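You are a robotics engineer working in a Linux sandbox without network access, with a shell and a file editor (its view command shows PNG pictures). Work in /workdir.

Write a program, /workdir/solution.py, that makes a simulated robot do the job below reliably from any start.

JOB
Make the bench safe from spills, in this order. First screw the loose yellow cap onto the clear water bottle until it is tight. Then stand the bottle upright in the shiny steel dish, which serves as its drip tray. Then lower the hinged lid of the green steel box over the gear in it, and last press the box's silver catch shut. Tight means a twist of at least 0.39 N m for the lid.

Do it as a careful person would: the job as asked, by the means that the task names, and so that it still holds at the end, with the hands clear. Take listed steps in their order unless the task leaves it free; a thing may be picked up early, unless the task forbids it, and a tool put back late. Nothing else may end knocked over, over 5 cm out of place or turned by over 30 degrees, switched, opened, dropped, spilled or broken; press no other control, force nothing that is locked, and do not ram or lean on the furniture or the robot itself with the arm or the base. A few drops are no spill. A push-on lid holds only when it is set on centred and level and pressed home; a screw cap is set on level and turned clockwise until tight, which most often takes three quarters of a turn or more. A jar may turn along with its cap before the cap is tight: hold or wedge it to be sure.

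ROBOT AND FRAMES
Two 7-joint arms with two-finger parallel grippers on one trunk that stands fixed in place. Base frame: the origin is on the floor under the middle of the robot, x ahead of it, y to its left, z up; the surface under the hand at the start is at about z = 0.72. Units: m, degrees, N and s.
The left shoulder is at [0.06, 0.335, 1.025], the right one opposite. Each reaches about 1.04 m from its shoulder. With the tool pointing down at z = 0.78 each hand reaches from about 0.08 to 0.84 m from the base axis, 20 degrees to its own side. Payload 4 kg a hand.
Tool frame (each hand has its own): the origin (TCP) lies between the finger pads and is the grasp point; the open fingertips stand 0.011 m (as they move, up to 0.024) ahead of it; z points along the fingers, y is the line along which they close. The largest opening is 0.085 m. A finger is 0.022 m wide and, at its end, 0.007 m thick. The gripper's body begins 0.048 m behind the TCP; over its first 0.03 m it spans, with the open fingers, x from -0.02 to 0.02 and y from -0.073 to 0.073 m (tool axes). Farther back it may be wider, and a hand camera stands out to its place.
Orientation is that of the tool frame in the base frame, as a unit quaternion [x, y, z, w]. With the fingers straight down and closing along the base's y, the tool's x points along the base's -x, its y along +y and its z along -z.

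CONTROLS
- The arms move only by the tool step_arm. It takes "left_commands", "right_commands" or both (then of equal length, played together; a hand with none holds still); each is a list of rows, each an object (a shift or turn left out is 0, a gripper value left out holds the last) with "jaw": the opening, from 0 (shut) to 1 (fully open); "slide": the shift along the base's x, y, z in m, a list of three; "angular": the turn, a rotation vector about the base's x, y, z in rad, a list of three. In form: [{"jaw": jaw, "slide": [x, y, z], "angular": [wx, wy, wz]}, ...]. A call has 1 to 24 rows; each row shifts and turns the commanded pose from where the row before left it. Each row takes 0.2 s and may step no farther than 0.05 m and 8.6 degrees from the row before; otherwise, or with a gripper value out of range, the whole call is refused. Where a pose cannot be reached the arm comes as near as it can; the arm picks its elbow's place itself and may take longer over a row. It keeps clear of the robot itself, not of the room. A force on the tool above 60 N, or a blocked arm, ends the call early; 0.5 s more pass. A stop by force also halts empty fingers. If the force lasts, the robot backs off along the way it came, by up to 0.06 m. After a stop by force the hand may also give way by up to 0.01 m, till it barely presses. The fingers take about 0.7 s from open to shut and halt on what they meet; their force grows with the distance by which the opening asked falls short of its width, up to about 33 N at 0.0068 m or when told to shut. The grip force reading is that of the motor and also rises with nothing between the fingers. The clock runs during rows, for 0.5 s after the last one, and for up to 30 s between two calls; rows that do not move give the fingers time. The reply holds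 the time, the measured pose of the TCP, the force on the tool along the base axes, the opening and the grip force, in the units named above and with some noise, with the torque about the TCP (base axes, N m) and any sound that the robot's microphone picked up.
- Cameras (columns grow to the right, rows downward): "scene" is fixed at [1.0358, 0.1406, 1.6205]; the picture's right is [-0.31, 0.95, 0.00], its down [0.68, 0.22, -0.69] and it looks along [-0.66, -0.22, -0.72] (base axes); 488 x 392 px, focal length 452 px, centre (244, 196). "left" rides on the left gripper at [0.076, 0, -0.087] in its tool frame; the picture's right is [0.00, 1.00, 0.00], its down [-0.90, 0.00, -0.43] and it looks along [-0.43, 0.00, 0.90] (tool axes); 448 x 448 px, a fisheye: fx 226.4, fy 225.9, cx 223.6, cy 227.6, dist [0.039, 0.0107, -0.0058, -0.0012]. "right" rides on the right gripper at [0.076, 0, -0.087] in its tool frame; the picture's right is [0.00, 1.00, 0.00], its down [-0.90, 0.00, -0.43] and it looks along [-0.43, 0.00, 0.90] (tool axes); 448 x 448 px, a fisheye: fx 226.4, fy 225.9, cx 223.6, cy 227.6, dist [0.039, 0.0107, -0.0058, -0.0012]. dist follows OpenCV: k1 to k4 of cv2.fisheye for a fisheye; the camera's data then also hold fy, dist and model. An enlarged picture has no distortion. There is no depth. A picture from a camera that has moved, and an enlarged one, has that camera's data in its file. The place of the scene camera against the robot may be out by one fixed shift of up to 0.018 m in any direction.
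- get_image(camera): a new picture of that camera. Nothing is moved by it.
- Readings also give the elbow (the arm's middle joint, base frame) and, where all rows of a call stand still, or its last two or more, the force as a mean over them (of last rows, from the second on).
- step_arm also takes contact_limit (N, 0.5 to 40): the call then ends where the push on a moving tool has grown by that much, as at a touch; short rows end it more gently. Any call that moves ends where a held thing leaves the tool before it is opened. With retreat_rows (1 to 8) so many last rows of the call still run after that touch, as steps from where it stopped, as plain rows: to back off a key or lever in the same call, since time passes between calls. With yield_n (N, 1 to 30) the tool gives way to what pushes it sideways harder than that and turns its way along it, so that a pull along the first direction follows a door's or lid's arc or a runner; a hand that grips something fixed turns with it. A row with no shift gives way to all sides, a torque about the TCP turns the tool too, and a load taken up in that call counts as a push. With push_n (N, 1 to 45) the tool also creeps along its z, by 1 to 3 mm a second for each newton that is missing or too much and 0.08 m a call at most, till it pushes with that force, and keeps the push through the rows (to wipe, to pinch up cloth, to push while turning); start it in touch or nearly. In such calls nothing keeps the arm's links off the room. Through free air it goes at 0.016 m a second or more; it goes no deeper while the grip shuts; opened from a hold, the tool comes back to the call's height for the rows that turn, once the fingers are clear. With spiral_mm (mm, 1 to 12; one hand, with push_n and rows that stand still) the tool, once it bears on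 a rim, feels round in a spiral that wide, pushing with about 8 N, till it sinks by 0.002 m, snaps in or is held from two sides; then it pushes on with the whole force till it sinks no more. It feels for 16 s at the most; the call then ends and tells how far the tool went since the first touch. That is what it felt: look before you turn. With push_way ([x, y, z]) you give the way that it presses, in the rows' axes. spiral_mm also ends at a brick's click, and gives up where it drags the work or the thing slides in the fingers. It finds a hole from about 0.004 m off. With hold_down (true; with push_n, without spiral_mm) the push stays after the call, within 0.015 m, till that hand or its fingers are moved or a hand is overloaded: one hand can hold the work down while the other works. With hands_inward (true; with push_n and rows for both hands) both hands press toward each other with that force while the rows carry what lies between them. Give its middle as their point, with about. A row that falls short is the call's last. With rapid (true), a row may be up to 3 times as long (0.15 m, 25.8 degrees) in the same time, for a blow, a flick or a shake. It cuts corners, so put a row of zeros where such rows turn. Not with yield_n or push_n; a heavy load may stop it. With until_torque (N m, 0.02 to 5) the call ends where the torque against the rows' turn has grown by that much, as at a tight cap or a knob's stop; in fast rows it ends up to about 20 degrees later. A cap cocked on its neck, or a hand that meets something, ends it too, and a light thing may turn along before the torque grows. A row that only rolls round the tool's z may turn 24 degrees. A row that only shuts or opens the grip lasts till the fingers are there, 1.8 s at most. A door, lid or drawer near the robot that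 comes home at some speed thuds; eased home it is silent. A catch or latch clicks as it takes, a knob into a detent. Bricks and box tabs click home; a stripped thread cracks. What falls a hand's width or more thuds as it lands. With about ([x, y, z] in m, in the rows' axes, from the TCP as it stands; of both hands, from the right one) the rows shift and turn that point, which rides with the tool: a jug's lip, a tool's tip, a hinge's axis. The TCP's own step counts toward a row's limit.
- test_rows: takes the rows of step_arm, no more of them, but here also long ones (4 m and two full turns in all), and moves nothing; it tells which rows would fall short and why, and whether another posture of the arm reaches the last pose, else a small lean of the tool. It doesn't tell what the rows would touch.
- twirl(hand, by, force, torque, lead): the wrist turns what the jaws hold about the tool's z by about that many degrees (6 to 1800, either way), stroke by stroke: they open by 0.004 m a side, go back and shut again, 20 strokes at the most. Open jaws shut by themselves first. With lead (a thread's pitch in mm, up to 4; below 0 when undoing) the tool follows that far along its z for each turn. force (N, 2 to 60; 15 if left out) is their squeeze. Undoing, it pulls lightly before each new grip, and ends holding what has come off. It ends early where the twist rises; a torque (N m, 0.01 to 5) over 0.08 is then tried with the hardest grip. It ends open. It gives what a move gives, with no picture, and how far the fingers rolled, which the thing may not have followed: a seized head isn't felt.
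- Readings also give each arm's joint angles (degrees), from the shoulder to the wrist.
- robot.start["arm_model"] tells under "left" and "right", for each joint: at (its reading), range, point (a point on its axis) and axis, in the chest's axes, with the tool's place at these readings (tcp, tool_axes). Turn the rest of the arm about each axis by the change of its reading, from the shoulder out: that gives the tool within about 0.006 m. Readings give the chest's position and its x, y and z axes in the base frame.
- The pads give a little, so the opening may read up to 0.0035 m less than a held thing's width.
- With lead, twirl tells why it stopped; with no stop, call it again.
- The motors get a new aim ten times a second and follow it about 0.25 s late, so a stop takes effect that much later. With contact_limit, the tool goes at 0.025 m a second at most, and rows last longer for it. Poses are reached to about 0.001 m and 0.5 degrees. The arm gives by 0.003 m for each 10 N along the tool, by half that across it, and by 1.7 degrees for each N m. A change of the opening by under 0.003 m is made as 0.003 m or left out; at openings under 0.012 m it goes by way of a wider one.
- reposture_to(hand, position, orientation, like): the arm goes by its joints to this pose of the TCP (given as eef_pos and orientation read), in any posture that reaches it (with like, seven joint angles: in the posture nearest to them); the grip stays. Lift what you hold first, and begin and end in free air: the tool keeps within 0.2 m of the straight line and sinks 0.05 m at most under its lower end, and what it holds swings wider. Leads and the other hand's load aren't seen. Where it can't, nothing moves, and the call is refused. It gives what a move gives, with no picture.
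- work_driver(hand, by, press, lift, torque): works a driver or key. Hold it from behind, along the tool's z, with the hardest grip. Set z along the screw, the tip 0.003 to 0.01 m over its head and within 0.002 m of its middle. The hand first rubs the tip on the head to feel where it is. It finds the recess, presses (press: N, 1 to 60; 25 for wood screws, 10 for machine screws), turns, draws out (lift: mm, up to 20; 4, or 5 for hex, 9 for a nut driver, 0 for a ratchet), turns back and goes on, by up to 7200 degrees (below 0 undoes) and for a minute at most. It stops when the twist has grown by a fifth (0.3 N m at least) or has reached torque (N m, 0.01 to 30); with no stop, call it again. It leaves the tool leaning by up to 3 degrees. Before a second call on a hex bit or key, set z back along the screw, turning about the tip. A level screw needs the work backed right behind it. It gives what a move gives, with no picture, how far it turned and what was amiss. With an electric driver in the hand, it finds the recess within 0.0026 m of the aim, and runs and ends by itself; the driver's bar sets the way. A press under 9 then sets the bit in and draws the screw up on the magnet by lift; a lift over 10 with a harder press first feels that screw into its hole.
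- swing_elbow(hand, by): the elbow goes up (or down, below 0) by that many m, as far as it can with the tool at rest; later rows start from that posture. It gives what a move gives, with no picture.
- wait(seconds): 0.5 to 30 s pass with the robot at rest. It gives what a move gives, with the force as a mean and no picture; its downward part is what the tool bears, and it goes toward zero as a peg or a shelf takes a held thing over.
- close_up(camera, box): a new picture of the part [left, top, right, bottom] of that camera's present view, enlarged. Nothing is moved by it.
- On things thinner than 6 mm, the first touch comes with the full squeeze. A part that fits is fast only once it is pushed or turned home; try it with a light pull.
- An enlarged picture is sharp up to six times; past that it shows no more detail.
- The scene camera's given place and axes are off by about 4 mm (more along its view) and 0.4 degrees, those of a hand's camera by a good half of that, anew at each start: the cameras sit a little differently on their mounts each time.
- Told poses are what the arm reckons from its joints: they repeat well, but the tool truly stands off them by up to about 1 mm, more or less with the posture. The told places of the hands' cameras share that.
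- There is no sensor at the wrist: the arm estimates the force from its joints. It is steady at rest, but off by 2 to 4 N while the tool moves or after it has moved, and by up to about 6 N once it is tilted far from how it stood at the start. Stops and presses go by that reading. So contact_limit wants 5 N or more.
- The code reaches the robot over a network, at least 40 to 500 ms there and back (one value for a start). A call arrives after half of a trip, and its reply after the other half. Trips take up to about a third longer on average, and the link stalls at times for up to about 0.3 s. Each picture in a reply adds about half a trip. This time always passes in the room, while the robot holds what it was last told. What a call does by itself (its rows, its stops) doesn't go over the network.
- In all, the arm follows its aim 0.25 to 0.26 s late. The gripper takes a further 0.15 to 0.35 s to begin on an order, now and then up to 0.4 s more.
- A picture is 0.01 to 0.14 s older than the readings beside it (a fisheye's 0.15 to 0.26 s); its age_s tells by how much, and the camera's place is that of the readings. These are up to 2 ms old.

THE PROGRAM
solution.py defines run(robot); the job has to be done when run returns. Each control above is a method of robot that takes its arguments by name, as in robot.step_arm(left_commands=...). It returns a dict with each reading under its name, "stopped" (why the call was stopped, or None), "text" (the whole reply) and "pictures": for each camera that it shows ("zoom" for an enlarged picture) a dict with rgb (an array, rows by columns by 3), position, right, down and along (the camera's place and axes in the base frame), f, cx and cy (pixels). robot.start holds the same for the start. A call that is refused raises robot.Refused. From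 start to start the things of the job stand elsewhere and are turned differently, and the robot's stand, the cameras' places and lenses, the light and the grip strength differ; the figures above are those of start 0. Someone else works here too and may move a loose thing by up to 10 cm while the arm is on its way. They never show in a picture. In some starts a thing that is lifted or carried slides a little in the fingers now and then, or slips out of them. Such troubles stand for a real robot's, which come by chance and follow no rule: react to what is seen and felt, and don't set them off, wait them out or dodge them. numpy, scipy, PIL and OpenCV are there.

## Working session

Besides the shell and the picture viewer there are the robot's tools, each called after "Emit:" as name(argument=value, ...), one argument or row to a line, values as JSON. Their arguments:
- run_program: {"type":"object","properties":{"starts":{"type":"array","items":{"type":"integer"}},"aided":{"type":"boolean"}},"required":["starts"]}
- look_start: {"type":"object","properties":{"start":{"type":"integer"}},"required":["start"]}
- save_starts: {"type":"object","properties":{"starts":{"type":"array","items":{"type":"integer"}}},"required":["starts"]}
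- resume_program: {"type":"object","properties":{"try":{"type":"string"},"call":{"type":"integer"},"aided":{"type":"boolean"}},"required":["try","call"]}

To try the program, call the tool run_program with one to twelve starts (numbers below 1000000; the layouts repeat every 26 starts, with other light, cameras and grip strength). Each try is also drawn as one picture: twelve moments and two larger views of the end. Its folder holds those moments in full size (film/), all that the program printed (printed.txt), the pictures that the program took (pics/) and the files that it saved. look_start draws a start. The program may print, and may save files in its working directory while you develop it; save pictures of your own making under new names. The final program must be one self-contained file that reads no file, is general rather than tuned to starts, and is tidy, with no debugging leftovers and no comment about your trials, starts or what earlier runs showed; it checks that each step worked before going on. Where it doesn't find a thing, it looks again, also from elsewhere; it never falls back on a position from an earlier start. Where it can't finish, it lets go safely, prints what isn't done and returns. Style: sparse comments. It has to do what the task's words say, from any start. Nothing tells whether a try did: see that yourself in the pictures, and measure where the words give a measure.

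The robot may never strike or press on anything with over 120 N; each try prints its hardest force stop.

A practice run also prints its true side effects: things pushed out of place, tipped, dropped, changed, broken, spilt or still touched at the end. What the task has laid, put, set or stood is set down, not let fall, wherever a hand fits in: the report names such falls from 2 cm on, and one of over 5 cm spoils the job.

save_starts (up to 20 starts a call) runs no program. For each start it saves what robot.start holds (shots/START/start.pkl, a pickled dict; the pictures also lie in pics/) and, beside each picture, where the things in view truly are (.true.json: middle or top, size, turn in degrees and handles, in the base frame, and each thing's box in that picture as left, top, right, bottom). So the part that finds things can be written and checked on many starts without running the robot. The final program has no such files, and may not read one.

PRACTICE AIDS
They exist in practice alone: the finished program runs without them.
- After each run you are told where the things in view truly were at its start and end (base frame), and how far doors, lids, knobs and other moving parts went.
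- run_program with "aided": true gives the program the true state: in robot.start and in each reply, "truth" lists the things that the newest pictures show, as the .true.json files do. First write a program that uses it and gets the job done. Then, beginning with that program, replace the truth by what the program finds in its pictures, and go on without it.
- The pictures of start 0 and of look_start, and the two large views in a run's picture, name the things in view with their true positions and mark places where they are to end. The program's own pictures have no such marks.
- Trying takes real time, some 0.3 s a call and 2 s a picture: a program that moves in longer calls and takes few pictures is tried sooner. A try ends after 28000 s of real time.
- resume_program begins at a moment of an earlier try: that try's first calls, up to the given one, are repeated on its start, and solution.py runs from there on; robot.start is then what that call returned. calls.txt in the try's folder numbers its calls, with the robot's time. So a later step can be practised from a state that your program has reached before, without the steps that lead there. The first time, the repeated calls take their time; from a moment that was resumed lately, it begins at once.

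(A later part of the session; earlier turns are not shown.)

```bash
cd /workdir && sed -n 420,806p dev/job.py
```

```text
        return at_height(spots[best], TABLE), OVER_RIM if blocked[best] else 0.015

    def move_to_work_spot(self):
        right = self.right
        spot, lift = self.work_spot()
        if apart(spot, self.bottle) < 0.012:
            return
        right.go(right.pos + lift * UP, step=0.008)
        start, stages = self.bottle, int(np.ceil(apart(spot, self.bottle) / 0.08))
        for s in np.linspace(0, 1, stages + 1)[1:]:
            place = start + s * (spot - start)
            self.carry_bottle(place + lift * UP, hold_yaw(place), 0.012)
        if abs(self.lower_bottle(spot)) > 0.007:
            raise Setback("the bottle does not stand on the bare bench")
        self.bottle = spot
        self.release_bottle()
        right.go(spot + GRIP_Z * UP, tool(hold_yaw(spot), HOLD_PITCH), step=0.008, turn=3)
        self.shut_on_bottle()

    def release_bottle(self):
        self.right.open_to(2 * BOTTLE_R + 0.004)
        self.right.open_to(FULL_OPENING)
        self.holding_bottle = False

    def back_off_bottle(self):
        right = self.right
        right.go(right.pos - 0.1 * toward(heading(right.rot)) + 0.04 * UP, step=0.02)

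    # ------------------------------------------------------------ the cap

    def measure_neck(self):
        """The middle of the neck ring. Two views half a turn apart also tell how the left camera sits."""
        left, ring, seen = self.left, self.bottle + RING_Z * UP, []
        for yaw in (CAPPING_YAW + 180, CAPPING_YAW):
            left.go(at_height(self.bottle, CARRY_Z), tool(yaw))
            pic = left.zoom(left.look(), ring, 0.032)
            pose, share = fit([pic], yellow, ring_outline, level(ring), [0.01, 0.01, 0.01, 0, 0, 0],
                              [0.012, *CLOSE_ROUNDS])
            if share < 0.5:
                raise Setback("cannot make out the bottle's neck")
            seen.append((on_plane(pic, pose[:3], ring[2]), left.rot))
        neck = np.mean([p for p, _ in seen], 0)
        left.lens_shift += np.mean([rot.inv().apply(neck - p) for p, rot in seen], 0)
        self.neck_sight = left.rot.inv().apply(neck - pic["position"])
        return neck

    def clearest(self, yaws, pitches, liked):
        """The yaw that keeps the left hand at the cap within reach and clearest of other things, at all these pitches."""
        room = self.from_clutter()
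        right_wrist = self.bottle - 0.3 * toward(heading(self.right.rot))
        lid = [placed(self.box, [0.025, s * BOX_HALF, 0]) for s in (-1, 1)]

        def clearance(yaw, pitch):
            balls = self.cap + tool(yaw, pitch).apply(HAND_BALLS[:, :3] - [0, 0, TIP_AHEAD])
            things = [(room[cells(balls)], 0.045), (self.from_box(balls), BOX_H),
                      (from_segment(balls, *lid) - 0.03, 0.25),
                      (from_segment(balls, self.bottle, right_wrist) - 0.045, 0.26)]
            gaps = [np.maximum(beside, balls[:, 2] - TABLE - height) - HAND_BALLS[:, 3] for beside, height in things]
            spare = WRIST_REACH - apart(balls[-1], SHOULDER["left"])
            return min(np.min(gaps), spare, 0.012) + 0.1 * min(np.min(gaps[1:]), 0.04) - 1e-5 * abs(yaw - liked)

        return max(yaws, key=lambda yaw: min(clearance(yaw, pitch) for pitch in pitches))

    def look_at_cap(self, height, rot):
        left = self.left
        left.go(at_height(self.cap, TABLE + height), rot)
        cap, axis, lies_right = self.measure_cap(left, left.look(), self.cap)
        if cap is None:
            raise Setback("the cap is no longer where it lay")
        self.cap = cap
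        return axis, lies_right

    def shut_on_cap(self):
        self.left.open_to(0)
        if abs(self.left.width - 2 * CAP_R) > 0.004:
            raise Setback("the fingers missed the cap")
        self.holding_cap = True

    def tipping_spot(self):
        cost = apart(GRID, self.cap) + 20 * sum(lack.clip(0) for lack in (
            0.05 - self.from_clutter(), np.abs(apart(GRID, SHOULDER["left"]) - 0.545) - 0.015,
            0.1 - self.from_box(GRID), 0.15 - apart(GRID, self.bottle), GRID[..., 1] - self.box[1]))
        return GRID[np.unravel_index(cost.argmin(), cost.shape)]

    def tip_cap(self, axis):
        """Turns the cap by a quarter about the line of the grip: from flat onto its edge, or from there down flat."""
        left, flat, start = self.left, axis is None, self.cap
        yaws = ALL_YAWS if flat else [(axis + half + 45) % 360 - 45 for half in (0, 180)]
        first = tool(self.clearest(yaws, TIPPING_PITCHES[:1], TIPPING_YAW), TIPPING_PITCHES[0])
        self.cap = at_height(self.tipping_spot(), TABLE + (CAP_R if flat else CAP_H / 2))
        second = tool(self.clearest(range(105, 211, 15), TIPPING_PITCHES, TIPPING_YAW), TIPPING_PITCHES[1])
        # The cap is taken just inside the corner of the pads that is lowest while it lies flat.
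        hold = [0.011 if flat else -0.011, 0, TIP_AHEAD] + 0.005 * (first if flat else second).inv().apply(UP)
        grip, rest = start - first.apply(hold), self.cap - second.apply(hold)
        left.rise(CARRY_Z)
        left.follow([(at_height(grip, CARRY_Z), tool(heading(first))), (grip + 0.06 * UP, tool(heading(first))),
                     (grip + 0.035 * UP, first)])
        left.feel(grip, first)
        self.shut_on_cap()
        left.go(grip + 0.035 * UP, step=0.01)
        if abs(heading(first) - heading(second)) > 20 or apart(grip, rest) > 0.06:
            left.follow([(grip + 0.07 * UP, tool(heading(first))), (at_height(grip, CARRY_Z), tool(heading(first))),
                         (at_height(rest, CARRY_Z), tool(heading(second))), (rest + 0.07 * UP, tool(heading(second)))],
                        step=0.025)
        left.go(rest + 0.025 * UP, second, turn=6)
        left.feel(rest - 0.008 * UP, second)
        left.open_to(0.04)
        self.holding_cap = False
        left.rise(TABLE + 0.07, step=0.015)
        left.follow([(at_height(self.cap, z), tool(heading(second))) for z in (TABLE + 0.11, CARRY_Z)])

    def pick_cap(self):
        left = self.left
        for _ in range(6):
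            left.open_to(0.052)
            rot = tool(self.clearest(ALL_YAWS, [90], CAPPING_YAW))
            left.go(at_height(self.cap, CARRY_Z), rot)
            self.look_at_cap(0.15, rot)
            axis, lies_right = self.look_at_cap(0.075, rot)
            if lies_right:
                break
            self.tip_cap(axis)
        else:
            raise Setback("cannot turn the cap open side down")
        self.look_at_cap(0.05, rot)
        left.go(at_height(self.cap, TABLE + 0.045), rot)
        if not left.feel(at_height(self.cap, TABLE + 0.012), rot) or left.pos[2] > TABLE + 0.026:
            raise Setback("the fingers did not come down on the bench around the cap")
        left.go(at_height(self.cap, left.pos[2] + 0.004), rot)
        self.shut_on_cap()
        # The cap's known height tells how the camera sits along its line of sight to the neck.
        left.lens_shift += (self.cap_in_hand()[2] - self.cap[2]) * self.neck_sight / self.neck_sight[2]
        left.rise(CARRY_Z, step=0.02)

    def cap_in_hand(self):
        left = self.left
        guess = np.r_[left.pos + left.rot.apply([0, 0, 0.018]), (left.rot * tool(0).inv()).as_rotvec()]
        pic = left.zoom(left.look(), guess[:3], 0.03)
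        pose, share = fit([pic], yellow, cap_outline, guess, [0.006, 0.002, 0.006, 0, 0.2, 0], [0.012, *CLOSE_ROUNDS])
        if share < 0.5 or abs(left.width - 2 * CAP_R) > 0.004:
            raise Setback("the cap is not held as it should be")
        return pose

    def line_up_cap(self, neck):
        """Brings the cap down to just over the neck, level and centred; gives how far it is below the TCP."""
        left = self.left
        for gap in (0.024, 0.014, 0.004):
            cap = self.cap_in_hand()
            turn = about_z(CAPPING_YAW) * Rot.from_rotvec(cap[3:]).inv()
            if turn.magnitude() < 0.04:
                turn = Rot.identity()
            hang = turn.apply(left.pos - cap[:3])
            left.go(neck + (CAP_ON_RIM + gap) * UP + hang, turn * left.rot, step=0.008, turn=4)
        return hang[2]

    def seat_cap(self, neck):
        left = self.left
        half_way = neck[2] + (CAP_SEATED + CAP_ON_RIM) / 2
        for _ in range(3):
            left.go(at_height(neck, CARRY_Z), tool(CAPPING_YAW), step=0.02)
            hang = self.line_up_cap(neck)
            if not left.feel(at_height(left.pos, neck[2] + hang + CAP_SEATED - 0.007)):
                raise Setback("the cap met no neck")
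            if left.pos[2] - hang > half_way:
                left.play([{}] * 3, push_n=8, spiral_mm=4)
            if left.pos[2] - hang < half_way:
                left.open_to(0.047)
                self.holding_cap, self.capped = False, True
                return
            left.go(left.pos + 0.014 * UP, step=0.008)
        raise Setback("the cap does not go onto the neck")

    def cap_on_neck(self, guess):
        left = self.left
        pose, share = fit([left.zoom(left.look(), guess, 0.026)], yellow, cap_top_outline, level(guess),
                          [0.004, 0.004, 0.004, 0, 0, 0], CLOSE_ROUNDS)
        if share < 0.7:
            raise Setback("the cap does not sit on the neck")
        return pose[:3]

    def tighten(self, neck):
        left = self.left
        start = self.cap_on_neck(neck + CAP_SEATED * UP)
        left.go_exactly(at_height(neck, start[2] + 0.0195), tool(CAPPING_YAW), step=0.008)
        for _ in range(3):
            reply = left.call("twirl", hand="left", by=540, force=20, torque=TORQUE, lead=3)
            if "rose to the torque" in reply["text"]:
                break
        else:
            raise Setback(f"the cap does not tighten: {reply['stopped']}")
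        left.open_to(0.047)
        left.go(at_height(neck, start[2] + 0.0195), tool(CAPPING_YAW))
        end = self.cap_on_neck(neck + CAP_TIGHT * UP)
        if start[2] - end[2] < 0.0015 and end[2] - neck[2] > CAP_TIGHT + 0.001:
            raise Setback("the cap binds before it is down")
        left.open_to(FULL_OPENING)
        left.rise(1.08)

    # ------------------------------------------------------------ the four steps

    def screw_cap_on(self):
        self.survey()
        self.locate_bottle()
        self.grip_bottle()
        self.move_to_work_spot()
        if self.capped:
            neck = self.bottle + RING_Z * UP
            self.left.open_to(0.047)
            self.left.go(at_height(neck, CARRY_Z), tool(CAPPING_YAW))
            neck = at_height(self.cap_on_neck(neck + CAP_SEATED * UP), neck[2])
        else:
            neck = self.measure_neck()
            self.pick_cap()
            self.seat_cap(neck)
        self.tighten(neck)

    def stand_in_dish(self):
        left, right = self.left, self.right
        if not self.holding_bottle:
            self.survey()
            self.locate_bottle()
            if apart(self.bottle, self.dish) < 0.022:
                return
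            self.grip_bottle()
        left.go(*DISH_LOOKOUT)
        hover = (OVER_RIM - DISH_FLOOR) * UP
        right.go(right.pos + OVER_RIM * UP, step=0.012)
        for _ in range(4):
            self.carry_bottle(self.dish + hover, hold_yaw(self.dish), 0.018)
            score = sum(dish_score(hand.look()) for hand in (left, right))
            seen = peaks(score, self.dish[2], 0.55, near=self.dish)
            if not seen:
                raise Setback("cannot see the dish under the bottle")
            moved, self.dish = apart(seen[0], self.dish), seen[0]
            if moved < 0.012:
                break
        self.carry_bottle(self.dish + hover, hold_yaw(self.dish), 0.008)
        if abs(self.lower_bottle(self.dish)) > 0.007:
            raise Setback("the bottle does not stand on the floor of the dish")
        self.bottle = self.dish
        self.release_bottle()
        self.back_off_bottle()
        stands = self.bottle_stands(0.015)
        right.withdraw(1.05)
        if not stands:
            raise Setback("the bottle does not stand upright in the dish")

    def view_box(self):
        """Looks at the box from above; gives whether its lid is down."""
        left, pics = self.left, []
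        left.rise(1.03)
        middle = at_height(placed(self.box, [-BOX_DEPTH / 2, 0, 0]), 1.03)
        for yaw in sorted((90, 270), key=lambda yaw: abs(yaw - heading(left.rot))):
            left.go(middle + 0.076 * toward(yaw), tool(yaw))
            pics.append(left.look())
        fits = {angle: self.measure_box(pics, angle) for angle in (0, LID_OPEN)}
        covered = {angle: self.lid_cover(pics, box, angle) * share for angle, (box, share) in fits.items()}
        angle = max(covered, key=covered.get)
        if covered[angle] < 0.5:
            raise Setback("cannot make out the box")
        self.box = fits[angle][0]
        return angle == 0

    @staticmethod
    def lid_cover(pics, box, angle):
        """The share of the lid's face that looks olive, were it at this angle."""
        reach, across = np.mgrid[0.02:0.15:0.01, -0.1:0.101:0.01].reshape(2, -1)
        t = np.radians(angle)
        points = placed(box, np.c_[-reach * np.cos(t), across, reach * np.sin(t)])
        return np.mean([sample(olive(pic), project(pic, points)[None]) > 0.3 for pic in pics])

    def check_box_in_place(self, lid_angle):
        box, share = self.measure_box([self.left.look()], lid_angle, self.box)
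        if share < 0.3 or apart(box, self.box) > 0.008:
            raise Setback("the box is no longer where it stood")

    def lower_lid(self):
        left = self.left
        left.open_to(0.043)
        if self.view_box():
            return
        tcp, rot = lid_pose(self.box, LID_OPEN)
        around_tab = tcp - rot.apply([0, 0.01, 0])
        left.go(around_tab - rot.apply([0, 0, 0.06]), rot)
        self.check_box_in_place(LID_OPEN)
        if left.feel(around_tab, rot):
            raise Setback("the fingers met the lid's edge")
        left.open_to(0.022)
        for angles in (np.arange(LID_OPEN, 17, -3), np.arange(16.5, 3.5, -1), np.linspace(3.5, -1.1, 24)):
            left.follow([lid_pose(self.box, a) for a in angles], step=0.01)
        left.open_to(0.043)
        left.go(left.pos - 0.03 * toward(np.degrees(self.box[5])), step=0.01)
        if not self.view_box():
            raise Setback("the lid is still up")

    def catch_is_shut(self, play):
        left = self.left
        yaw = np.degrees(self.box[5])
        pivot = placed(self.box, [CATCH_X, 0, 0.007])
        left.go(pivot + 0.085 * UP, tool(yaw + 180))
        pose, share = fit([left.zoom(left.look(), pivot, 0.03)], not_olive, tongue_outline, level(pivot, yaw),
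                          [0.003, 0.003, 0, 0, 0, 0.3], [0.005, 0.003, 0.002, 0.0015])
        return share > 0.7 and abs(np.degrees(pose[5]) - yaw) < play

    def shut_catch(self):
        left = self.left
        if left.width > 0.06 and not self.view_box():
            raise Setback("the lid is up")
        left.open_to(0)
        on_lid = placed(self.box, [CATCH_X + 0.02, -0.035, 0.003]) + 0.0244 * UP
        left.go(on_lid + 0.08 * UP, catch_pose(self.box, 0, 0)[1])
        self.check_box_in_place(0)
        left.go(on_lid + 0.012 * UP)
        if not left.feel(on_lid - 0.012 * UP) or abs(left.pos[2] - on_lid[2]) > 0.005:
            raise Setback("the lid does not lie flat on the box")
        z = left.pos[2] + 0.0012
        for end, play in ((93, 2), (97, 2.5), (102, 5)):
            left.rise(z + 0.03)
            tcp, rot = catch_pose(self.box, 0, z, gap=0.009)
            left.go(tcp + 0.03 * UP, rot)
            if left.feel(tcp, rot):
                raise Setback("the fingers met the catch from above")
            sweep = [catch_pose(self.box, a, z) for a in np.linspace(0, end, 25)]
            left.play(left.rows_through(sweep, 0.003, 8), contact_limit=8)
            left.rise(z + 0.04, step=0.008)
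            if self.catch_is_shut(play):
                left.rise(1.05)
                return
        raise Setback("the catch is not shut")

    # ------------------------------------------------------------ letting go

    def free_left(self):
        """Sets the cap back down if it is held, and takes the left hand clear."""
        left = self.left
        if self.holding_cap and left.width > 0.008:
            if apart(left.pos, self.cap) > 0.04:
                left.rise(CARRY_Z)
                left.go(at_height(self.cap, CARRY_Z), tool(self.clearest(ALL_YAWS, [90], CAPPING_YAW)), step=0.02)
            left.go(at_height(left.pos, min(left.pos[2], TABLE + 0.06)), step=0.02)
            left.feel(at_height(left.pos, TABLE + 0.005))
        self.holding_cap = False
        if left.pos[2] < 1.02:
            left.open_to(max(left.width, 0.047))
            left.play(left.rows_through([(left.pos - left.rot.apply([0, 0, 0.06]), left.rot)], 0.015, 8))
        left.withdraw(1.08, tool(heading(left.rot), 85))
        left.open_to(FULL_OPENING)

    def free_right(self):
        """Stands the bottle back where it last stood if it is held, and takes the right hand clear."""
        right = self.right
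        if self.holding_bottle and right.width > 0.05:
            if apart(right.pos, self.bottle) > 0.015:
                right.rise(TABLE + GRIP_Z + OVER_RIM, step=0.012)
                self.carry_bottle(at_height(self.bottle, TABLE + OVER_RIM), hold_yaw(self.bottle), 0.018)
            self.lower_bottle(self.bottle)
            self.release_bottle()
        self.holding_bottle = False
        if right.pos[2] < 0.98:
            right.open_to(FULL_OPENING)
            self.back_off_bottle()
        right.withdraw(1.08)


def attempt(robot, what, action):
    try:
        action()
        return True
    except (Setback, robot.Refused) as trouble:
        print(f"Trying to {what}: {trouble}")
        return False


def run(robot):
    job = Job(robot)
    steps = [("screw the cap on", job.screw_cap_on), ("stand the bottle in the dish", job.stand_in_dish),
             ("lower the box's lid", job.lower_lid), ("press the catch shut", job.shut_catch)]
    for number, (what, step) in enumerate(steps):
        for _ in range(ATTEMPTS):
            if attempt(robot, what, step):
                break
            attempt(robot, "take the left hand clear", job.free_left)
            attempt(robot, "take the right hand clear", job.free_right)
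        else:
            print("Not done: " + "; ".join(name for name, _ in steps[number:]))
            return
    print("Done: the bottle is capped and in its dish, the box is shut and latched.")
```

```bash
cd /workdir && cat dev/logger.py dev/t10.py dev/tv.py dev/ed.py dev/sum.py dev/sl.py dev/v.py; ls runs | tail -30
```

```text
import pickle, sys, traceback
_run, _fit, _LOG, _F = run, fit, [], open('dev.txt','w')
def _say(*a): print(*a,file=_F,flush=True)
def _where():
    f=sys._getframe(); names=[]
    while f:
        if type(f.f_locals.get('self')).__name__=='Job': names.append(f.f_code.co_name)
        f=f.f_back
    return '/'.join(names[::-1][1:] or names)
def fit(pics,feature,outline,start,sigma,reaches,**k):
    p,q=_fit(pics,feature,outline,start,sigma,reaches,**k)
    _say('FIT',_where(),len(_LOG)-1,feature.__name__,np.round(p[:3],4),'d',np.round((p[:3]-start[:3])*1000,1),'rot',np.round(np.degrees((Rot.from_rotvec(start[3:]).inv()*Rot.from_rotvec(p[3:])).as_rotvec()),1),'q %.2f'%q)
    return p,q
class _Proxy:
    def __init__(s,r): s.r=r; s.start=r.start; s.Refused=r.Refused; s.last=r.start; s.T={}; s.shown={}; s.n=0; s.tr(r.start)
    def tr(s,o):
        T={t['name']:t for t in o.get('truth') or []}; s.T.update(T)
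        for n,t in T.items():
            if n in('water bottle','lid','steel parts dish','green steel battery box','battery box lid','battery box catch'):
                v=np.r_[np.array(t['centre'])*1000,t.get('tilt',t.get('now'))]
                if n not in s.shown or np.abs(v-s.shown[n]).max()>1.2: s.shown[n]=v; _say('TRUE',n,v.round(1).tolist())
        return list(T)
    def __getattr__(s,name):
        def f(**k):
            s.n+=1
            try: o=getattr(s.r,name)(**k)
            except s.Refused as e: _say('REFUSED',s.n,name,e); raise
            if 'left_eef_pos' in o:
                s.last=o; h=k.get('hand') or ('left' if 'left_commands' in k else 'right')
                ex=[l for l in o['text'].split('\n') if not l.startswith(('t:','left_','right_','chest','truth')) and 'joints allow' not in l]
                _say('CALL',s.n,_where(),name,h,'t',o['t'],o[h+'_eef_pos'],'w',o[h+'_width'],'F',o[h+'_ft_force'],'j',np.round(o[h+'_joint angles']).astype(int).tolist(),('EXTRA %s'%ex) if ex else '')
            else:
                fresh=s.tr(o); c=k['camera']
                _LOG.append(dict(tag=_where()+('_zoom' if name=='close_up' else ''),cam=c,pic=o['pictures']['zoom' if name=='close_up' else c],truth=dict(s.T),fresh=fresh,pose=(s.last[c+'_eef_pos'],s.last[c+'_orientation']) if c!='scene' else None,t=s.last['t'],call=s.n))
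            return o
        return f
def run(robot):
    import builtins
    globals()['print']=lambda *a,**k:(builtins.print(*a,**k),None if k else builtins.print('PRINT',*a,file=_F,flush=True))
    try: _run(_Proxy(robot))
    finally: pickle.dump(_LOG,open('log.pkl','wb'))
from tv import *
exec(open('/workdir/dev/job.py').read())
def meas(pic,pos,rot):
    upright=rot*tool(0,HOLD_PITCH).inv(); res=[]
    for slide in (0,0.015,0.03,0.045):
        start=np.r_[pos-upright.apply(slide*UP),upright.as_rotvec()]
        res.append(fit([pic],green,label_outline,start,[0.006,0.003,0.012,0.06,0.2,0],[0.014,0.008,0.004,0.002],contrast=0.2))
    return res,upright
ims=[]
for d in ['026_start111','026_start103','023_start24','026_start104']:
    L=pickle.load(open('/workdir/runs/'+d+'/log.pkl','rb'))
    for i,e in enumerate(L):
        if e['tag'].endswith('bottle_in_hand/measure_label'):
            pic={k:np.asarray(v) if isinstance(v,list) else v for k,v in e['pic'].items()}; pos=np.array(e['pose'][0]); rot=Rot.from_quat(e['pose'][1])
            t=time.time(); res,up=meas(pic,pos,rot); t=time.time()-t
            p,q=max(res,key=lambda f:f[1])
            print(d[-3:],i,np.round([r[1] for r in res],2).tolist(),up.inv().apply(p[:3]-pos)*1000,np.degrees((up.inv()*Rot.from_rotvec(p[3:])).as_rotvec()),'%.1fs'%t, (C(e,'water bottle')-placed(p,(0.106-GRIP_Z)*UP))*1000 if e['truth'] else '',e['truth']['water bottle'].get('tilt') if e['truth'] else '')
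            if d.endswith('111') and i>45 or d.endswith('103') and i in(18,20,26,70): ims.append(draw(pic,label_outline,p))
mont(ims,4,'/tmp/a.png')
import sys,glob,pickle,time
sys.path.insert(0,'/workdir/dev'); sys.path.insert(0,'/workdir')
from vision import *
from mont import mont
np.set_printoptions(precision=1,suppress=True,linewidth=200)
DIRS=sorted(glob.glob('/workdir/runs/017_*'))+['/workdir/runs/016_start1']
def logs(dirs=None):
    for d in dirs or DIRS:
        yield d.split('start')[-1],pickle.load(open(d+'/log.pkl','rb'))
def get(L,tag,k=-1):
    e=[e for e in L if e['tag']==tag]; return e[k] if e else None
def C(e,n): return np.array(e['truth'][n]['centre'])
def draw(pic,outline,pose,im=None,col=(255,0,0)):
    im=pic['rgb'].copy() if im is None else im
    for u,v in edge_normals(pic,outline,pose)[1]: cv2.circle(im,(int(round(u*8)),int(round(v*8))),8,col,-1,shift=3)
    return im
def calib(L):
    Q=[];R=[]
    for tag in ['ring180','ring0']:
        e=get(L,tag+'_zoom',0); P=at_height(C(e,'water bottle'),TABLE+RING_Z)
        p,q=fit([e['pic']],yellow,ring_outline,level(P),[.01,.01,.01,0,0,0],[0.007,0.004,0.002,0.0012]); Q.append(p[:3]); R.append(Rot.from_quat(e['pose'][1]))
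    neck=at_height(np.mean(Q,0),TABLE+RING_Z)
    return np.mean([r.inv().apply(neck-q) for r,q in zip(R,Q)],0),neck-P
def cp(e,t): return dict(e['pic'],position=e['pic']['position']+Rot.from_quat(e['pose'][1]).apply(t))
class Ed:
    def __init__(s,p): s.p=p; s.s=open(p).read()
    def rep(s,a,b,n=1):
        assert s.s.count(a)==n,(a,s.s.count(a)); s.s=s.s.replace(a,b)
    def between(s,a,b,new):
        i=s.s.index(a); j=s.s.index(b,i); s.s=s.s[:i]+new+s.s[j:]
    def save(s): open(s.p,'w').write(s.s)
import sys,re,glob
import numpy as np
for d in sys.argv[1:]:
    T=open(d+'/dev.txt').read().split('\n')
    seat=[re.search(r'\[(.*?)\]',l).group(1).split(', ')[2]+('s' if 'first touch' in l else '') for l in T if re.match(r'CALL \d+ seat_cap step_arm.*EXTRA',l)]
    tw=[(re.search(r'rolled: (\d+)',l[l.index('EXTRA'):]) or [0,'?'])[1]+('T' if 'rose to the torque' in l else '!') for l in T if l.startswith('CALL') and ' twirl ' in l]
    on=['%s'%re.search(r'yellow \[(.*?)\]',l).group(1).split()[2] for l in T if l.startswith('FIT') and 'cap_on_neck' in l]
    sl=[]
    for l in T:
        if l.startswith('FIT') and 'bottle_in_hand' in l:
            m=re.search(r'd \[(.*?)\] rot \[(.*?)\] q (.*)',l); a=[float(x) for x in m.group(1).split()]; b=[float(x) for x in m.group(2).split()]
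            if abs(a[2])>3 or abs(b[1])>3 or float(m.group(3))<0.56: sl.append('%.0f/%.0f'%(a[2],b[1])+('?' if float(m.group(3))<0.56 else ''))
    heard=[l.split()[2]+':'+re.search(r"heard: ([^']*)",l).group(1) for l in T if l.startswith('CALL') and 'heard' in l]
    print(d[5:],'seat',seat,'twirl',tw,'capz',on,'slide',sl,'heard',heard,'refused',sum(l.startswith('REFUSED') for l in T))
import sys,re,glob
for d in sys.argv[1:]:
    T=open(d+'/dev.txt').read()
    out=[]
    for l in T.split('\n'):
        if l.startswith('FIT') and 'bottle_in_hand' in l:
            m=re.search(r'd \[(.*?)\] rot \[(.*?)\] q (.*)',l); a=[float(x) for x in m.group(1).split()]; b=[float(x) for x in m.group(2).split()]
            out.append('%.0f/%.0f'%(a[2],b[1]))
    print(d[5:],'drops',len([l for l in T.split('\n') if l.startswith('CALL') and 'left the tool' in l]),' '.join(out))
import sys,pickle,cv2,numpy as np
sys.path.insert(0,'/workdir')
from mont import mont
# usage: v.py out cols dir idx,idx,...  [dir idx...]
out,cols=sys.argv[1],int(sys.argv[2]); ims=[]
a=sys.argv[3:]
for d,ix in zip(a[::2],a[1::2]):
    L=pickle.load(open(d+'/log.pkl','rb'))
    for i in ix.split(','):
        e=L[int(i)]; im=cv2.resize(e['pic']['rgb'],(448,448)); cv2.putText(im,d.split('start')[-1]+' #'+i+' '+e['tag'][-34:],(5,18),0,0.5,(255,0,0),2); ims.append(im)
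mont(ims,cols,out)
020_start18
020_start19
020_start20
021_start17
022_start17
023_start21
023_start22
023_start23
023_start24
023_start25
023_start26
023_start34
024_start16
024_start21
024_start22
024_start23
024_start26
025_start26
026_start100
026_start101
026_start102
026_start103
026_start104
026_start105
026_start106
026_start107
026_start108
026_start109
026_start110
026_start111
```

```bash
cd /workdir && cat runs/026_start111/printed.txt | head -30; grep -n -A60 "^CALL 102 " runs/026_start111/dev.txt | cut -c1-260 | head -90
```

```text
Trying to stand the bottle in the dish: the bottle does not stand upright in the dish
Trying to stand the bottle in the dish: cannot find the bottle
Trying to stand the bottle in the dish: cannot find the bottle
Trying to stand the bottle in the dish: cannot find the bottle
Trying to stand the bottle in the dish: cannot find the bottle
Trying to stand the bottle in the dish: cannot find the bottle
Trying to stand the bottle in the dish: cannot find the bottle
Trying to stand the bottle in the dish: cannot find the bottle
Trying to stand the bottle in the dish: cannot find the bottle
Trying to stand the bottle in the dish: cannot find the bottle
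Trying to stand the bottle in the dish: cannot find the bottle
Trying to stand the bottle in the dish: cannot find the bottle
Not done: stand the bottle in the dish; lower the box's lid; press the catch shut
77:CALL 102 stand_in_dish step_arm left t 155.0 [0.4992, 0.0001, 1.1602] w 0.0851 F [2.2, -1.1, 0.1] j [25, 26, -28, 57, 18, 87, 155] 
78-CALL 103 stand_in_dish step_arm right t 157.3 [0.4801, -0.1304, 0.9022] w 0.0584 F [-0.2, 1.7, -6.0] j [-24, 52, -29, 95, -38, 66, -47] 
79-FIT carry_bottle/bottle_in_hand/measure_label 51 green [ 0.4817 -0.1304  0.875 ] d [  1.6   0.  -27.2] rot [ 0. -2.  0.] q 0.53
80-CALL 106 carry_bottle step_arm right t 159.9 [0.4307, -0.2407, 0.9016] w 0.0584 F [-0.8, 1.1, -5.9] j [-34, 51, -26, 95, -28, 78, -41] 
81-FIT carry_bottle/bottle_in_hand/measure_label 55 green [ 0.4305 -0.24    0.9163] d [-0.2  0.7 14.7] rot [  0.  -12.5   0. ] q 0.50
82-CALL 111 carry_bottle step_arm right t 162.0 [0.4295, -0.2425, 0.9027] w 0.0584 F [-0.4, 1.3, -6.4] j [-34, 51, -26, 95, -28, 78, -40] 
83-FIT lower_bottle/carry_bottle/bottle_in_hand/measure_label 57 green [ 0.4291 -0.2419  0.9169] d [-0.4  0.6 14.2] rot [ -0.  -12.5   0. ] q 0.50
84-CALL 114 lower_bottle/carry_bottle step_arm right t 164.3 [0.4311, -0.2385, 0.8752] w 0.0589 F [-2.2, 0.7, 37.1] j [-34, 55, -25, 95, -28, 75, -38] 
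85-CALL 115 lower_bottle/carry_bottle step_arm right t 165.7 [0.433, -0.2408, 0.8589] w 0.0584 F [4.8, 2.3, 40.7] j [-34, 56, -24, 95, -27, 73, -36] 
86-FIT lower_bottle/bottle_in_hand/measure_label 59 green [ 0.4342 -0.2413  0.8501] d [ 1.2 -0.5 -8.8] rot [  0.  -14.8   0. ] q 0.85
87-CALL 118 lower_bottle step_arm right t 167.5 [0.434, -0.2411, 0.8592] w 0.0584 F [0.2, 2.8, -3.7] j [-33, 56, -24, 95, -27, 73, -37] EXTRA ["stopped in row 3 (right hand): the force on the tool changed by as much as was asked; the commanded pose now lies on
88-CALL 119 release_bottle step_arm right t 168.7 [0.4336, -0.2413, 0.8581] w 0.0681 F [0.0, 1.9, -1.4] j [-34, 56, -24, 95, -27, 73, -36] 
89-CALL 120 release_bottle step_arm right t 169.9 [0.4336, -0.2413, 0.8581] w 0.0851 F [0.0, 2.0, -1.6] j [-34, 56, -24, 95, -27, 73, -36] 
90-CALL 121 back_off_bottle step_arm right t 171.8 [0.4712, -0.3331, 0.8976] w 0.0851 F [-2.0, 2.8, -3.9] j [-38, 57, -21, 78, -24, 91, -39] 
91-FIT bottle_stands/measure_top 61 yellow [ 0.43  -0.242  0.944] d [0. 0. 0.] rot [0. 0. 0.] q 0.00
92-CALL 124 stand_in_dish step_arm right t 173.7 [0.4715, -0.3331, 1.0497] w 0.0851 F [-0.8, 0.9, -6.2] j [-38, 45, -24, 71, -29, 106, -50] 
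93-PRINT Trying to stand the bottle in the dish: the bottle does not stand upright in the dish
94-CALL 125 free_left step_arm left t 174.6 [0.4995, -0.0001, 1.1602] w 0.0851 F [1.3, -0.1, 0.3] j [25, 26, -28, 57, 18, 88, 155] 
95-CALL 126 free_right step_arm right t 175.5 [0.4727, -0.334, 1.0794] w 0.0851 F [0.0, 1.3, -6.6] j [-38, 44, -24, 68, -30, 109, -53] 
96-CALL 127 survey/to_lookout reposture_to right t 186.9 [0.5208, -0.3799, 1.1199] w 0.0851 F [-1.1, 1.6, -0.4] j [-5, 14, -2, 78, 4, 79, 158] EXTRA ['heard: thud, thud']
97-CALL 128 survey/to_lookout reposture_to left t 189.1 [0.4795, 0.2502, 1.1198] w 0.0851 F [-0.2, -2.1, -1.0] j [11, 9, -3, 84, 5, 78, 156] 
98-CALL 129 survey step_arm left t 190.0 [0.4804, 0.2491, 1.1203] w 0.0851 F [0.3, -0.5, -0.5] j [11, 9, -3, 84, 5, 78, 155] 
99-FIT survey/search_cap/measure_cap 63 yellow [ 0.5885 -0.2298  0.7282] d [-1.5  0.2  1.7] rot [0. 0. 0.] q 0.38
100-FIT survey/search_cap/measure_cap 63 yellow [ 0.5867 -0.216   0.738 ] d [0.7 4.6 2. ] rot [-26.7   0.    0. ] q 0.68
101-FIT survey/search_cap/measure_cap 63 yellow [ 0.5846 -0.2176  0.7386] d [-1.3  3.   2.6] rot [-21.2  -0.    0. ] q 0.46
102-FIT survey/search_cap/measure_cap 63 yellow [ 0.585  -0.2184  0.738 ] d [-1.   2.2  2. ] rot [4.3 0.  0. ] q 0.50
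103-FIT survey/search_cap/measure_cap 63 yellow [ 0.5833 -0.2181  0.737 ] d [-2.6  2.5  1. ] rot [-1.9 -0.  -0. ] q 0.51
104-FIT survey/search_cap/measure_cap 63 yellow [ 0.583  -0.219   0.7361] d [-2.9  1.6  0.1] rot [22.4 -0.  -0. ] q 0.56
105-FIT survey/search_cap/measure_cap 63 yellow [ 0.5832 -0.2206  0.735 ] d [-2.7  0.1 -1. ] rot [31.3 -0.   0. ] q 0.32
106-FIT survey/search_cap/measure_cap 64 yellow [0.6657 0.08   0.7314] d [ 3.7 -6.   4.9] rot [0. 0. 0.] q 0.14
107-FIT survey/search_cap/measure_cap 64 yellow [0.6598 0.0897 0.7368] d [3.4 0.8 0.8] rot [-1.4  0.   0. ] q 0.41
108-FIT survey/search_cap/measure_cap 64 yellow [0.6605 0.086  0.7368] d [ 4.  -3.   0.8] rot [11.5  0.   0. ] q 0.29
109-FIT survey/search_cap/measure_cap 64 yellow [0.6569 0.0825 0.7365] d [ 0.4 -6.4  0.5] rot [-10.2  -0.   -0. ] q 0.18
110-FIT survey/search_cap/measure_cap 64 yellow [0.6605 0.0842 0.7371] d [ 4.  -4.8  1.1] rot [13.8  0.  -0. ] q 0.21
111-FIT survey/search_cap/measure_cap 64 yellow [0.6624 0.0821 0.7372] d [ 5.9 -6.9  1.2] rot [-18.1   0.   -0. ] q 0.17
112-FIT survey/search_cap/measure_cap 64 yellow [0.6603 0.0932 0.7362] d [3.8 4.2 0.2] rot [-43.6  -0.   -0. ] q 0.48
113-FIT survey/search_cap/measure_cap 65 yellow [ 0.9537 -0.4147  0.7227] d [-0.3  3.3 -3.8] rot [0. 0. 0.] q 0.32
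114-FIT survey/search_cap/measure_cap 65 yellow [ 0.9401 -0.3924  0.731 ] d [-2.4 12.4 -5. ] rot [-6.6 -0.  -0. ] q 0.23
115-FIT survey/search_cap/measure_cap 65 yellow [ 0.941  -0.3994  0.7335] d [-1.6  5.4 -2.5] rot [0.7 0.  0. ] q 0.12
116-FIT survey/search_cap/measure_cap 65 yellow [ 0.9515 -0.4089  0.7401] d [ 9.  -4.1  4.1] rot [-5.1  0.  -0. ] q 0.21
117-FIT survey/search_cap/measure_cap 65 yellow [ 0.9518 -0.4082  0.7399] d [ 9.3 -3.3  3.9] rot [-0.5  0.   0. ] q 0.15
118-FIT survey/search_cap/measure_cap 65 yellow [ 0.9463 -0.4076  0.738 ] d [ 3.8 -2.8  2. ] rot [-1.8  0.   0. ] q 0.21
119-FIT survey/search_cap/measure_cap 65 yellow [ 0.9413 -0.3959  0.7324] d [-1.2  8.9 -3.6] rot [14.5  0.  -0. ] q 0.16
120-FIT survey/measure_box 65 olive [0.5698 0.2493 0.79  ] d [-0.2 -0.7  0. ] rot [ 0.  0. -0.] q 0.83
121-CALL 134 survey step_arm right t 193.9 [0.5193, -0.3802, 1.12] w 0.0851 F [-0.6, 1.0, -0.7] j [-6, 13, -2, 78, 4, 79, 158] 
122-FIT survey/search_bottle/measure_bottle/measure_top 67 yellow [ 0.728  -0.3864  0.9196] d [-0.  -0.4  0.1] rot [0. 0. 0.] q 0.07
123-FIT survey/search_bottle/measure_bottle/measure_top 68 yellow [ 0.545  -0.5074  0.9196] d [1.  0.6 0.1] rot [0. 0. 0.] q 0.02
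124-FIT survey/search_bottle/measure_bottle/measure_top 69 yellow [ 0.6931 -0.2094  0.9215] d [1.1 0.6 2. ] rot [0. 0. 0.] q 0.31
125-FIT survey/search_cap/measure_cap 70 yellow [ 0.5881 -0.2004  0.7272] d [-3.9 -2.4  0.7] rot [0. 0. 0.] q 0.25
126-FIT survey/search_cap/measure_cap 70 yellow [ 0.5899 -0.2057  0.7357] d [ 1.1 -4.7 -0.3] rot [-16.5   0.    0. ] q 0.27
127-FIT survey/search_cap/measure_cap 70 yellow [ 0.5829 -0.2034  0.7368] d [-6.  -2.5  0.8] rot [-38.8  -0.   -0. ] q 0.29
128-FIT survey/search_cap/measure_cap 70 yellow [ 0.5852 -0.2009  0.7364] d [-3.6  0.1  0.4] rot [-33.6  -0.   -0. ] q 0.56
129-FIT survey/search_cap/measure_cap 70 yellow [ 0.5851 -0.2009  0.7367] d [-3.8  0.   0.7] rot [-4.5  0.  -0. ] q 0.54
130-FIT survey/search_cap/measure_cap 70 yellow [ 0.585  -0.2009  0.7366] d [-3.8  0.1  0.6] rot [24.6 -0.   0. ] q 0.54
131-FIT survey/search_cap/measure_cap 70 yellow [ 0.585  -0.2007  0.7362] d [-3.9  0.3  0.2] rot [52.8 -0.   0. ] q 0.50
132-FIT survey/search_cap/measure_cap 71 yellow [ 0.7057 -0.5689  0.7256] d [ 3.7  3.1 -0.9] rot [0. 0. 0.] q 0.42
133-FIT survey/search_cap/measure_cap 71 yellow [ 0.6966 -0.5659  0.7359] d [ 0.   1.4 -0.1] rot [-23.9  -0.    0. ] q 0.29
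134-FIT survey/search_cap/measure_cap 71 yellow [ 0.6967 -0.5659  0.7358] d [ 0.1  1.5 -0.2] rot [ 3.1 -0.  -0. ] q 0.28
135-FIT survey/search_cap/measure_cap 71 yellow [ 0.7009 -0.5634  0.7362] d [4.3 3.9 0.2] rot [5.6 0.  0. ] q 0.36
136-FIT survey/search_cap/measure_cap 71 yellow [ 0.6982 -0.563   0.7359] d [ 1.6  4.4 -0.1] rot [-0.6 -0.   0. ] q 0.42
137-FIT survey/search_cap/measure_cap 71 yellow [ 0.6979 -0.5628  0.7363] d [1.3 4.5 0.3] rot [24.6 -0.  -0. ] q 0.38
```

```bash
cd /workdir && python3 dev/sum.py runs/026_* runs/024_* runs/023_* | cut -c1-400; cd dev && python3 t10.py
```

```text
026_start100 seat ['0.9507'] twirl ['261T'] capz ['0.9332', '0.9297'] slide [] heard [] refused 0
026_start101 seat ['0.9511'] twirl ['232T'] capz ['0.933', '0.9296'] slide [] heard [] refused 0
026_start102 seat ['0.9517'] twirl ['232T'] capz ['0.9327', '0.9287'] slide [] heard ['pick_cap:thud', 'pick_cap:thud', 'pick_cap:thud'] refused 0
026_start103 seat ['0.9507'] twirl ['232T'] capz ['0.9327', '0.9297'] slide ['-14/-8', '-23/-13', '-23/-13', '-23/-13', '-24/-12', '-24/-12', '-23/-12', '-15/-9', '-14/-8', '-6/-2', '-6/-2', '-5/-2'] heard ['pick_cap:thud'] refused 0
026_start104 seat ['0.9507'] twirl ['232T'] capz ['0.933', '0.9294'] slide ['-6/-3', '-5/-3'] heard [] refused 0
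026_start105 seat ['0.9498'] twirl ['232T'] capz ['0.9331', '0.9294'] slide ['-5/-1', '-5/-2', '-5/-2'] heard [] refused 0
026_start106 seat ['0.9508'] twirl ['262T'] capz ['0.9325', '0.9301'] slide [] heard [] refused 0
026_start107 seat ['0.951'] twirl ['232T'] capz ['0.9331', '0.9295'] slide [] heard [] refused 0
026_start108 seat ['0.9515'] twirl ['252T'] capz ['0.933', '0.9296'] slide [] heard [] refused 1
026_start109 seat ['0.9509'] twirl ['232T'] capz ['0.9321', '0.9286'] slide [] heard [] refused 0
026_start110 seat ['0.9501'] twirl ['260T'] capz ['0.9325', '0.9294'] slide [] heard [] refused 0
026_start111 seat ['0.9513'] twirl ['261T'] capz ['0.933', '0.9296'] slide ['-27/-2?', '15/-12?', '14/-12?', '-9/-15'] heard ['survey/to_lookout:thud, thud'] refused 0
024_start16 seat ['0.9513'] twirl ['253T'] capz ['0.9328', '0.9296'] slide [] heard [] refused 0
024_start21 seat ['0.951'] twirl ['262T'] capz ['0.9331', '0.9298'] slide [] heard [] refused 0
024_start22 seat ['0.9518'] twirl ['261T'] capz ['0.9334', '0.9303'] slide [] heard [] refused 0
024_start23 seat ['0.9507'] twirl ['242T'] capz ['0.9322', '0.93'] slide [] heard [] refused 0
024_start26 seat ['0.9509'] twirl ['232T'] capz ['0.9334', '0.9299'] slide ['-4/-4', '-3/-4', '-3/-4'] heard ['pick_cap:thud', 'lower_lid:thud'] refused 0
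023_start21 seat ['0.9576', '0.9578', '0.9576', '0.9512s', '0.9576', '0.9574', '0.9576', '0.951s', '0.9575', '0.9577', '0.9575', '0.9512s', '0.9575', '0.9574', '0.9573', '0.9508s'] twirl ['262T'] capz ['0.9359', '0.9325'] slide [] heard [] refused 0
023_start22 seat [] twirl [] capz [] slide [] heard [] refused 0
023_start23 seat [] twirl [] capz [] slide [] heard [] refused 0
023_start24 seat ['0.95'] twirl ['232T'] capz ['0.9328', '0.9291'] slide ['-7/-1', '-9/-9', '-9/-9', '-8/-9'] heard [] refused 0
023_start25 seat ['0.951'] twirl ['232T'] capz ['0.9328', '0.9293'] slide [] heard [] refused 0
023_start26 seat [] twirl [] capz [] slide [] heard ['pick_cap:thud'] refused 0
023_start34 seat ['0.9507'] twirl ['242T'] capz ['0.9322', '0.9292'] slide [] heard [] refused 0
111 18 [0.95, 0.95, 0.32, 0.35] [-1.9  1.5 -2.1] [-0.3  1.1  0. ] 0.2s  
111 20 [0.92, 0.92, 0.26, 0.34] [-1.7  1.6 -3. ] [0.2 0.8 0. ] 0.1s  
111 22 [0.92, 0.92, 0.34, 0.32] [-1.9  1.8 -2.5] [ 0.2 -0.2  0. ] 0.1s  
111 24 [0.92, 0.92, 0.26, 0.32] [-2.3  1.4 -2.7] [ 0.3 -0.1 -0. ] 0.1s  
111 50 [0.5, 0.6, 0.56, 0.35] [ -4.2  -1.2 -28. ] [-1.1 -3.1 -0. ] 0.2s  
111 54 [0.5, 0.32, 0.76, 0.76] [  1.4   0.4 -30.4] [ -1.7 -12.7  -0. ] 0.2s  
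111 56 [0.5, 0.37, 0.76, 0.74] [  1.3   0.5 -30.7] [ -1.7 -12.6   0. ] 0.2s  
111 58 [0.58, 0.82, 0.82, 0.23] [ -2.6   0.5 -10.3] [  1.  -15.3   0. ] 0.2s  
103 18 [0.68, 0.73, 0.82, 0.27] [  0.2   1.4 -15. ] [-0.1 -6.8 -0. ] 0.2s  
103 20 [0.5, 0.79, 0.77, 0.47] [  0.2   0.  -25.5] [ -1. -12.   0.] 0.1s  
103 22 [0.5, 0.81, 0.81, 0.52] [  0.1   0.7 -26. ] [ -0.9 -11.7  -0. ] 0.1s  
103 24 [0.5, 0.81, 0.77, 0.32] [ -0.1  -0.7 -25.3] [ -0.8 -11.8   0. ] 0.1s  
103 26 [0.5, 0.76, 0.76, 0.32] [ -0.1  -0.3 -26.6] [ -0.5 -11.1   0. ] 0.2s  
103 28 [0.5, 0.76, 0.76, 0.27] [  0.1  -0.8 -26.1] [ -0.8 -11.1   0. ] 0.2s  
103 30 [0.5, 0.77, 0.76, 0.26] [ -0.3  -0.7 -25.7] [ -0.8 -11.3  -0. ] 0.2s  
103 46 [0.66, 0.66, 0.39, 0.37] [ 0.1 -0.7 -6. ] [0.3 0.9 0. ] 0.2s  
103 48 [0.63, 0.63, 0.4, 0.4] [ 0.1 -1.1 -5.3] [0.3 0.9 0. ] 0.2s  
103 68 [0.81, 0.77, 0.35, 0.35] [-2.8 -0.5 -1.6] [-0.  -0.2  0. ] 0.2s  
103 70 [0.69, 0.71, 0.82, 0.26] [ -0.9  -0.3 -16.3] [ 0.4 -7.9  0. ] 0.2s  
103 72 [0.74, 0.71, 0.73, 0.24] [ -2.2  -0.8 -15.7] [ 0.5 -8.6  0. ] 0.2s  
103 96 [0.63, 0.63, 0.37, 0.37] [-0.9 -1.1 -5.7] [ 0.8  0.5 -0. ] 0.2s  
103 98 [0.63, 0.65, 0.37, 0.37] [-0.6 -1.1 -5.8] [ 0.8  0.6 -0. ] 0.2s  
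103 124 [0.82, 0.79, 0.32, 0.35] [-3.1 -0.5 -1.1] [ 0.4 -0.5 -0. ] 0.2s  
103 126 [0.92, 0.6, 0.34, 0.29] [-3.4 -0.7 -0.5] [ 0.4 -1.2  0. ] 0.2s  
103 128 [0.85, 0.87, 0.32, 0.35] [-3.  -0.8 -1.1] [ 0.5 -0.4 -0. ] 0.2s  
103 152 [0.94, 0.94, 0.34, 0.35] [-3.9 -0.6 -1.4] [ 0.1 -0.2  0. ] 0.2s  
103 154 [0.92, 0.92, 0.35, 0.35] [-4.6 -0.8 -1.4] [ 0.1 -0.2 -0. ] 0.2s  
103 196 [0.63, 0.63, 0.34, 0.35] [ 3.7 -0.9 -4.1] [ 0.2 -1.3  0. ] 0.2s  
103 200 [0.79, 0.89, 0.31, 0.29] [-3.4 -0.1 -7. ] [-0.1 -2.6  0. ] 0.2s  
103 202 [0.9, 0.9, 0.29, 0.29] [-4.2 -0.8 -6.5] [-0.2 -2.9  0. ] 0.2s  
103 204 [0.81, 0.84, 0.32, 0.32] [-2.9  0.1 -6.3] [-0.2 -2.8 -0. ] 0.2s  
t24 18 [0.9, 0.9, 0.34, 0.37] [-0.9 -1.7 -1.2] [-0.3 -0.8 -0. ] 0.1s [-1.6  1.5  1.7] 0
t24 20 [0.87, 0.87, 0.34, 0.34] [-0.8 -0.9 -1.6] [ 0.  -0.1 -0. ] 0.1s [-1.1  1.5  1.6] 1
t24 22 [0.89, 0.87, 0.34, 0.35] [-0.5 -0.5 -1.6] [ 0.2 -0.7 -0. ] 0.1s [-1.5  0.7  2.1] 1
t24 24 [0.95, 0.95, 0.35, 0.39] [-1.  -0.4 -1.7] [ 0.2 -0.5 -0. ] 0.1s [-1.7  1.   2.6] 1
t24 26 [0.89, 0.9, 0.35, 0.39] [-0.9 -0.3 -1.6] [ 0.1 -0.5 -0. ] 0.1s [-1.   0.9  2.4] 1
t24 40 [0.95, 0.95, 0.35, 0.37] [-0.7 -0.4 -1.3] [-0.  -0.6  0. ] 0.1s [-1.4  0.5  1.4] 0
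t24 42 [0.87, 0.89, 0.87, 0.34] [-2.5 -0.5 -8.5] [ 0.3 -2.5  0. ] 0.1s [-1.8  1.6  1.7] 0
t24 80 [0.85, 0.87, 0.35, 0.37] [ 0.1 -0.6 -1.9] [ 0.4 -0.8 -0. ] 0.1s [-1.4  0.8  2.3] 0
t24 84 [0.81, 0.82, 0.84, 0.32] [ -3.2  -2.4 -10.1] [  0.4 -10.4   0. ] 0.1s [-0.4  3.1  1.5] 8
t24 86 [0.81, 0.82, 0.82, 0.34] [ -4.1  -2.8 -10.5] [  0.4 -10.4   0. ] 0.2s [-1.   3.6  0.8] 0
t24 88 [0.9, 0.92, 0.9, 0.32] [-3.6 -1.  -9.9] [  0.3 -10.9   0. ] 0.1s [0.1 4.1 0.6] 0
104 18 [0.9, 0.89, 0.21, 0.29] [ 0.5 -0.7 -0.4] [ 0.5 -0.8 -0. ] 0.1s  
104 20 [0.89, 0.89, 0.21, 0.31] [ 1.  -1.3 -1.2] [ 0.3 -0.2  0. ] 0.1s  
104 22 [0.84, 0.85, 0.19, 0.31] [ 1.8 -0.6 -1.6] [ 0.2  0.4 -0. ] 0.1s  
104 24 [0.87, 0.87, 0.21, 0.26] [ 2.2 -0.7 -1.2] [0.5 0.2 0. ] 0.1s  
104 26 [0.94, 0.94, 0.21, 0.29] [-1.2 -1.4 -5.4] [ 0.2 -5.   0. ] 0.1s  
104 28 [0.95, 0.95, 0.21, 0.27] [-1.7 -1.4 -5. ] [ 0.3 -5.2 -0. ] 0.1s  
104 54 [0.87, 0.89, 0.23, 0.29] [-0.  -1.6 -1.4] [ 0.3 -1.  -0. ] 0.1s  
104 58 [0.87, 0.89, 0.21, 0.31] [ 0.3 -0.8 -1.3] [ 0.  -0.7 -0. ] 0.1s  
104 60 [0.87, 0.85, 0.23, 0.32] [-0.6 -1.2 -1.1] [-0.2 -1.3 -0. ] 0.1s  
104 62 [0.84, 0.85, 0.21, 0.29] [-0.2 -1.  -1.4] [-0.2 -0.9  0. ] 0.1s  
```

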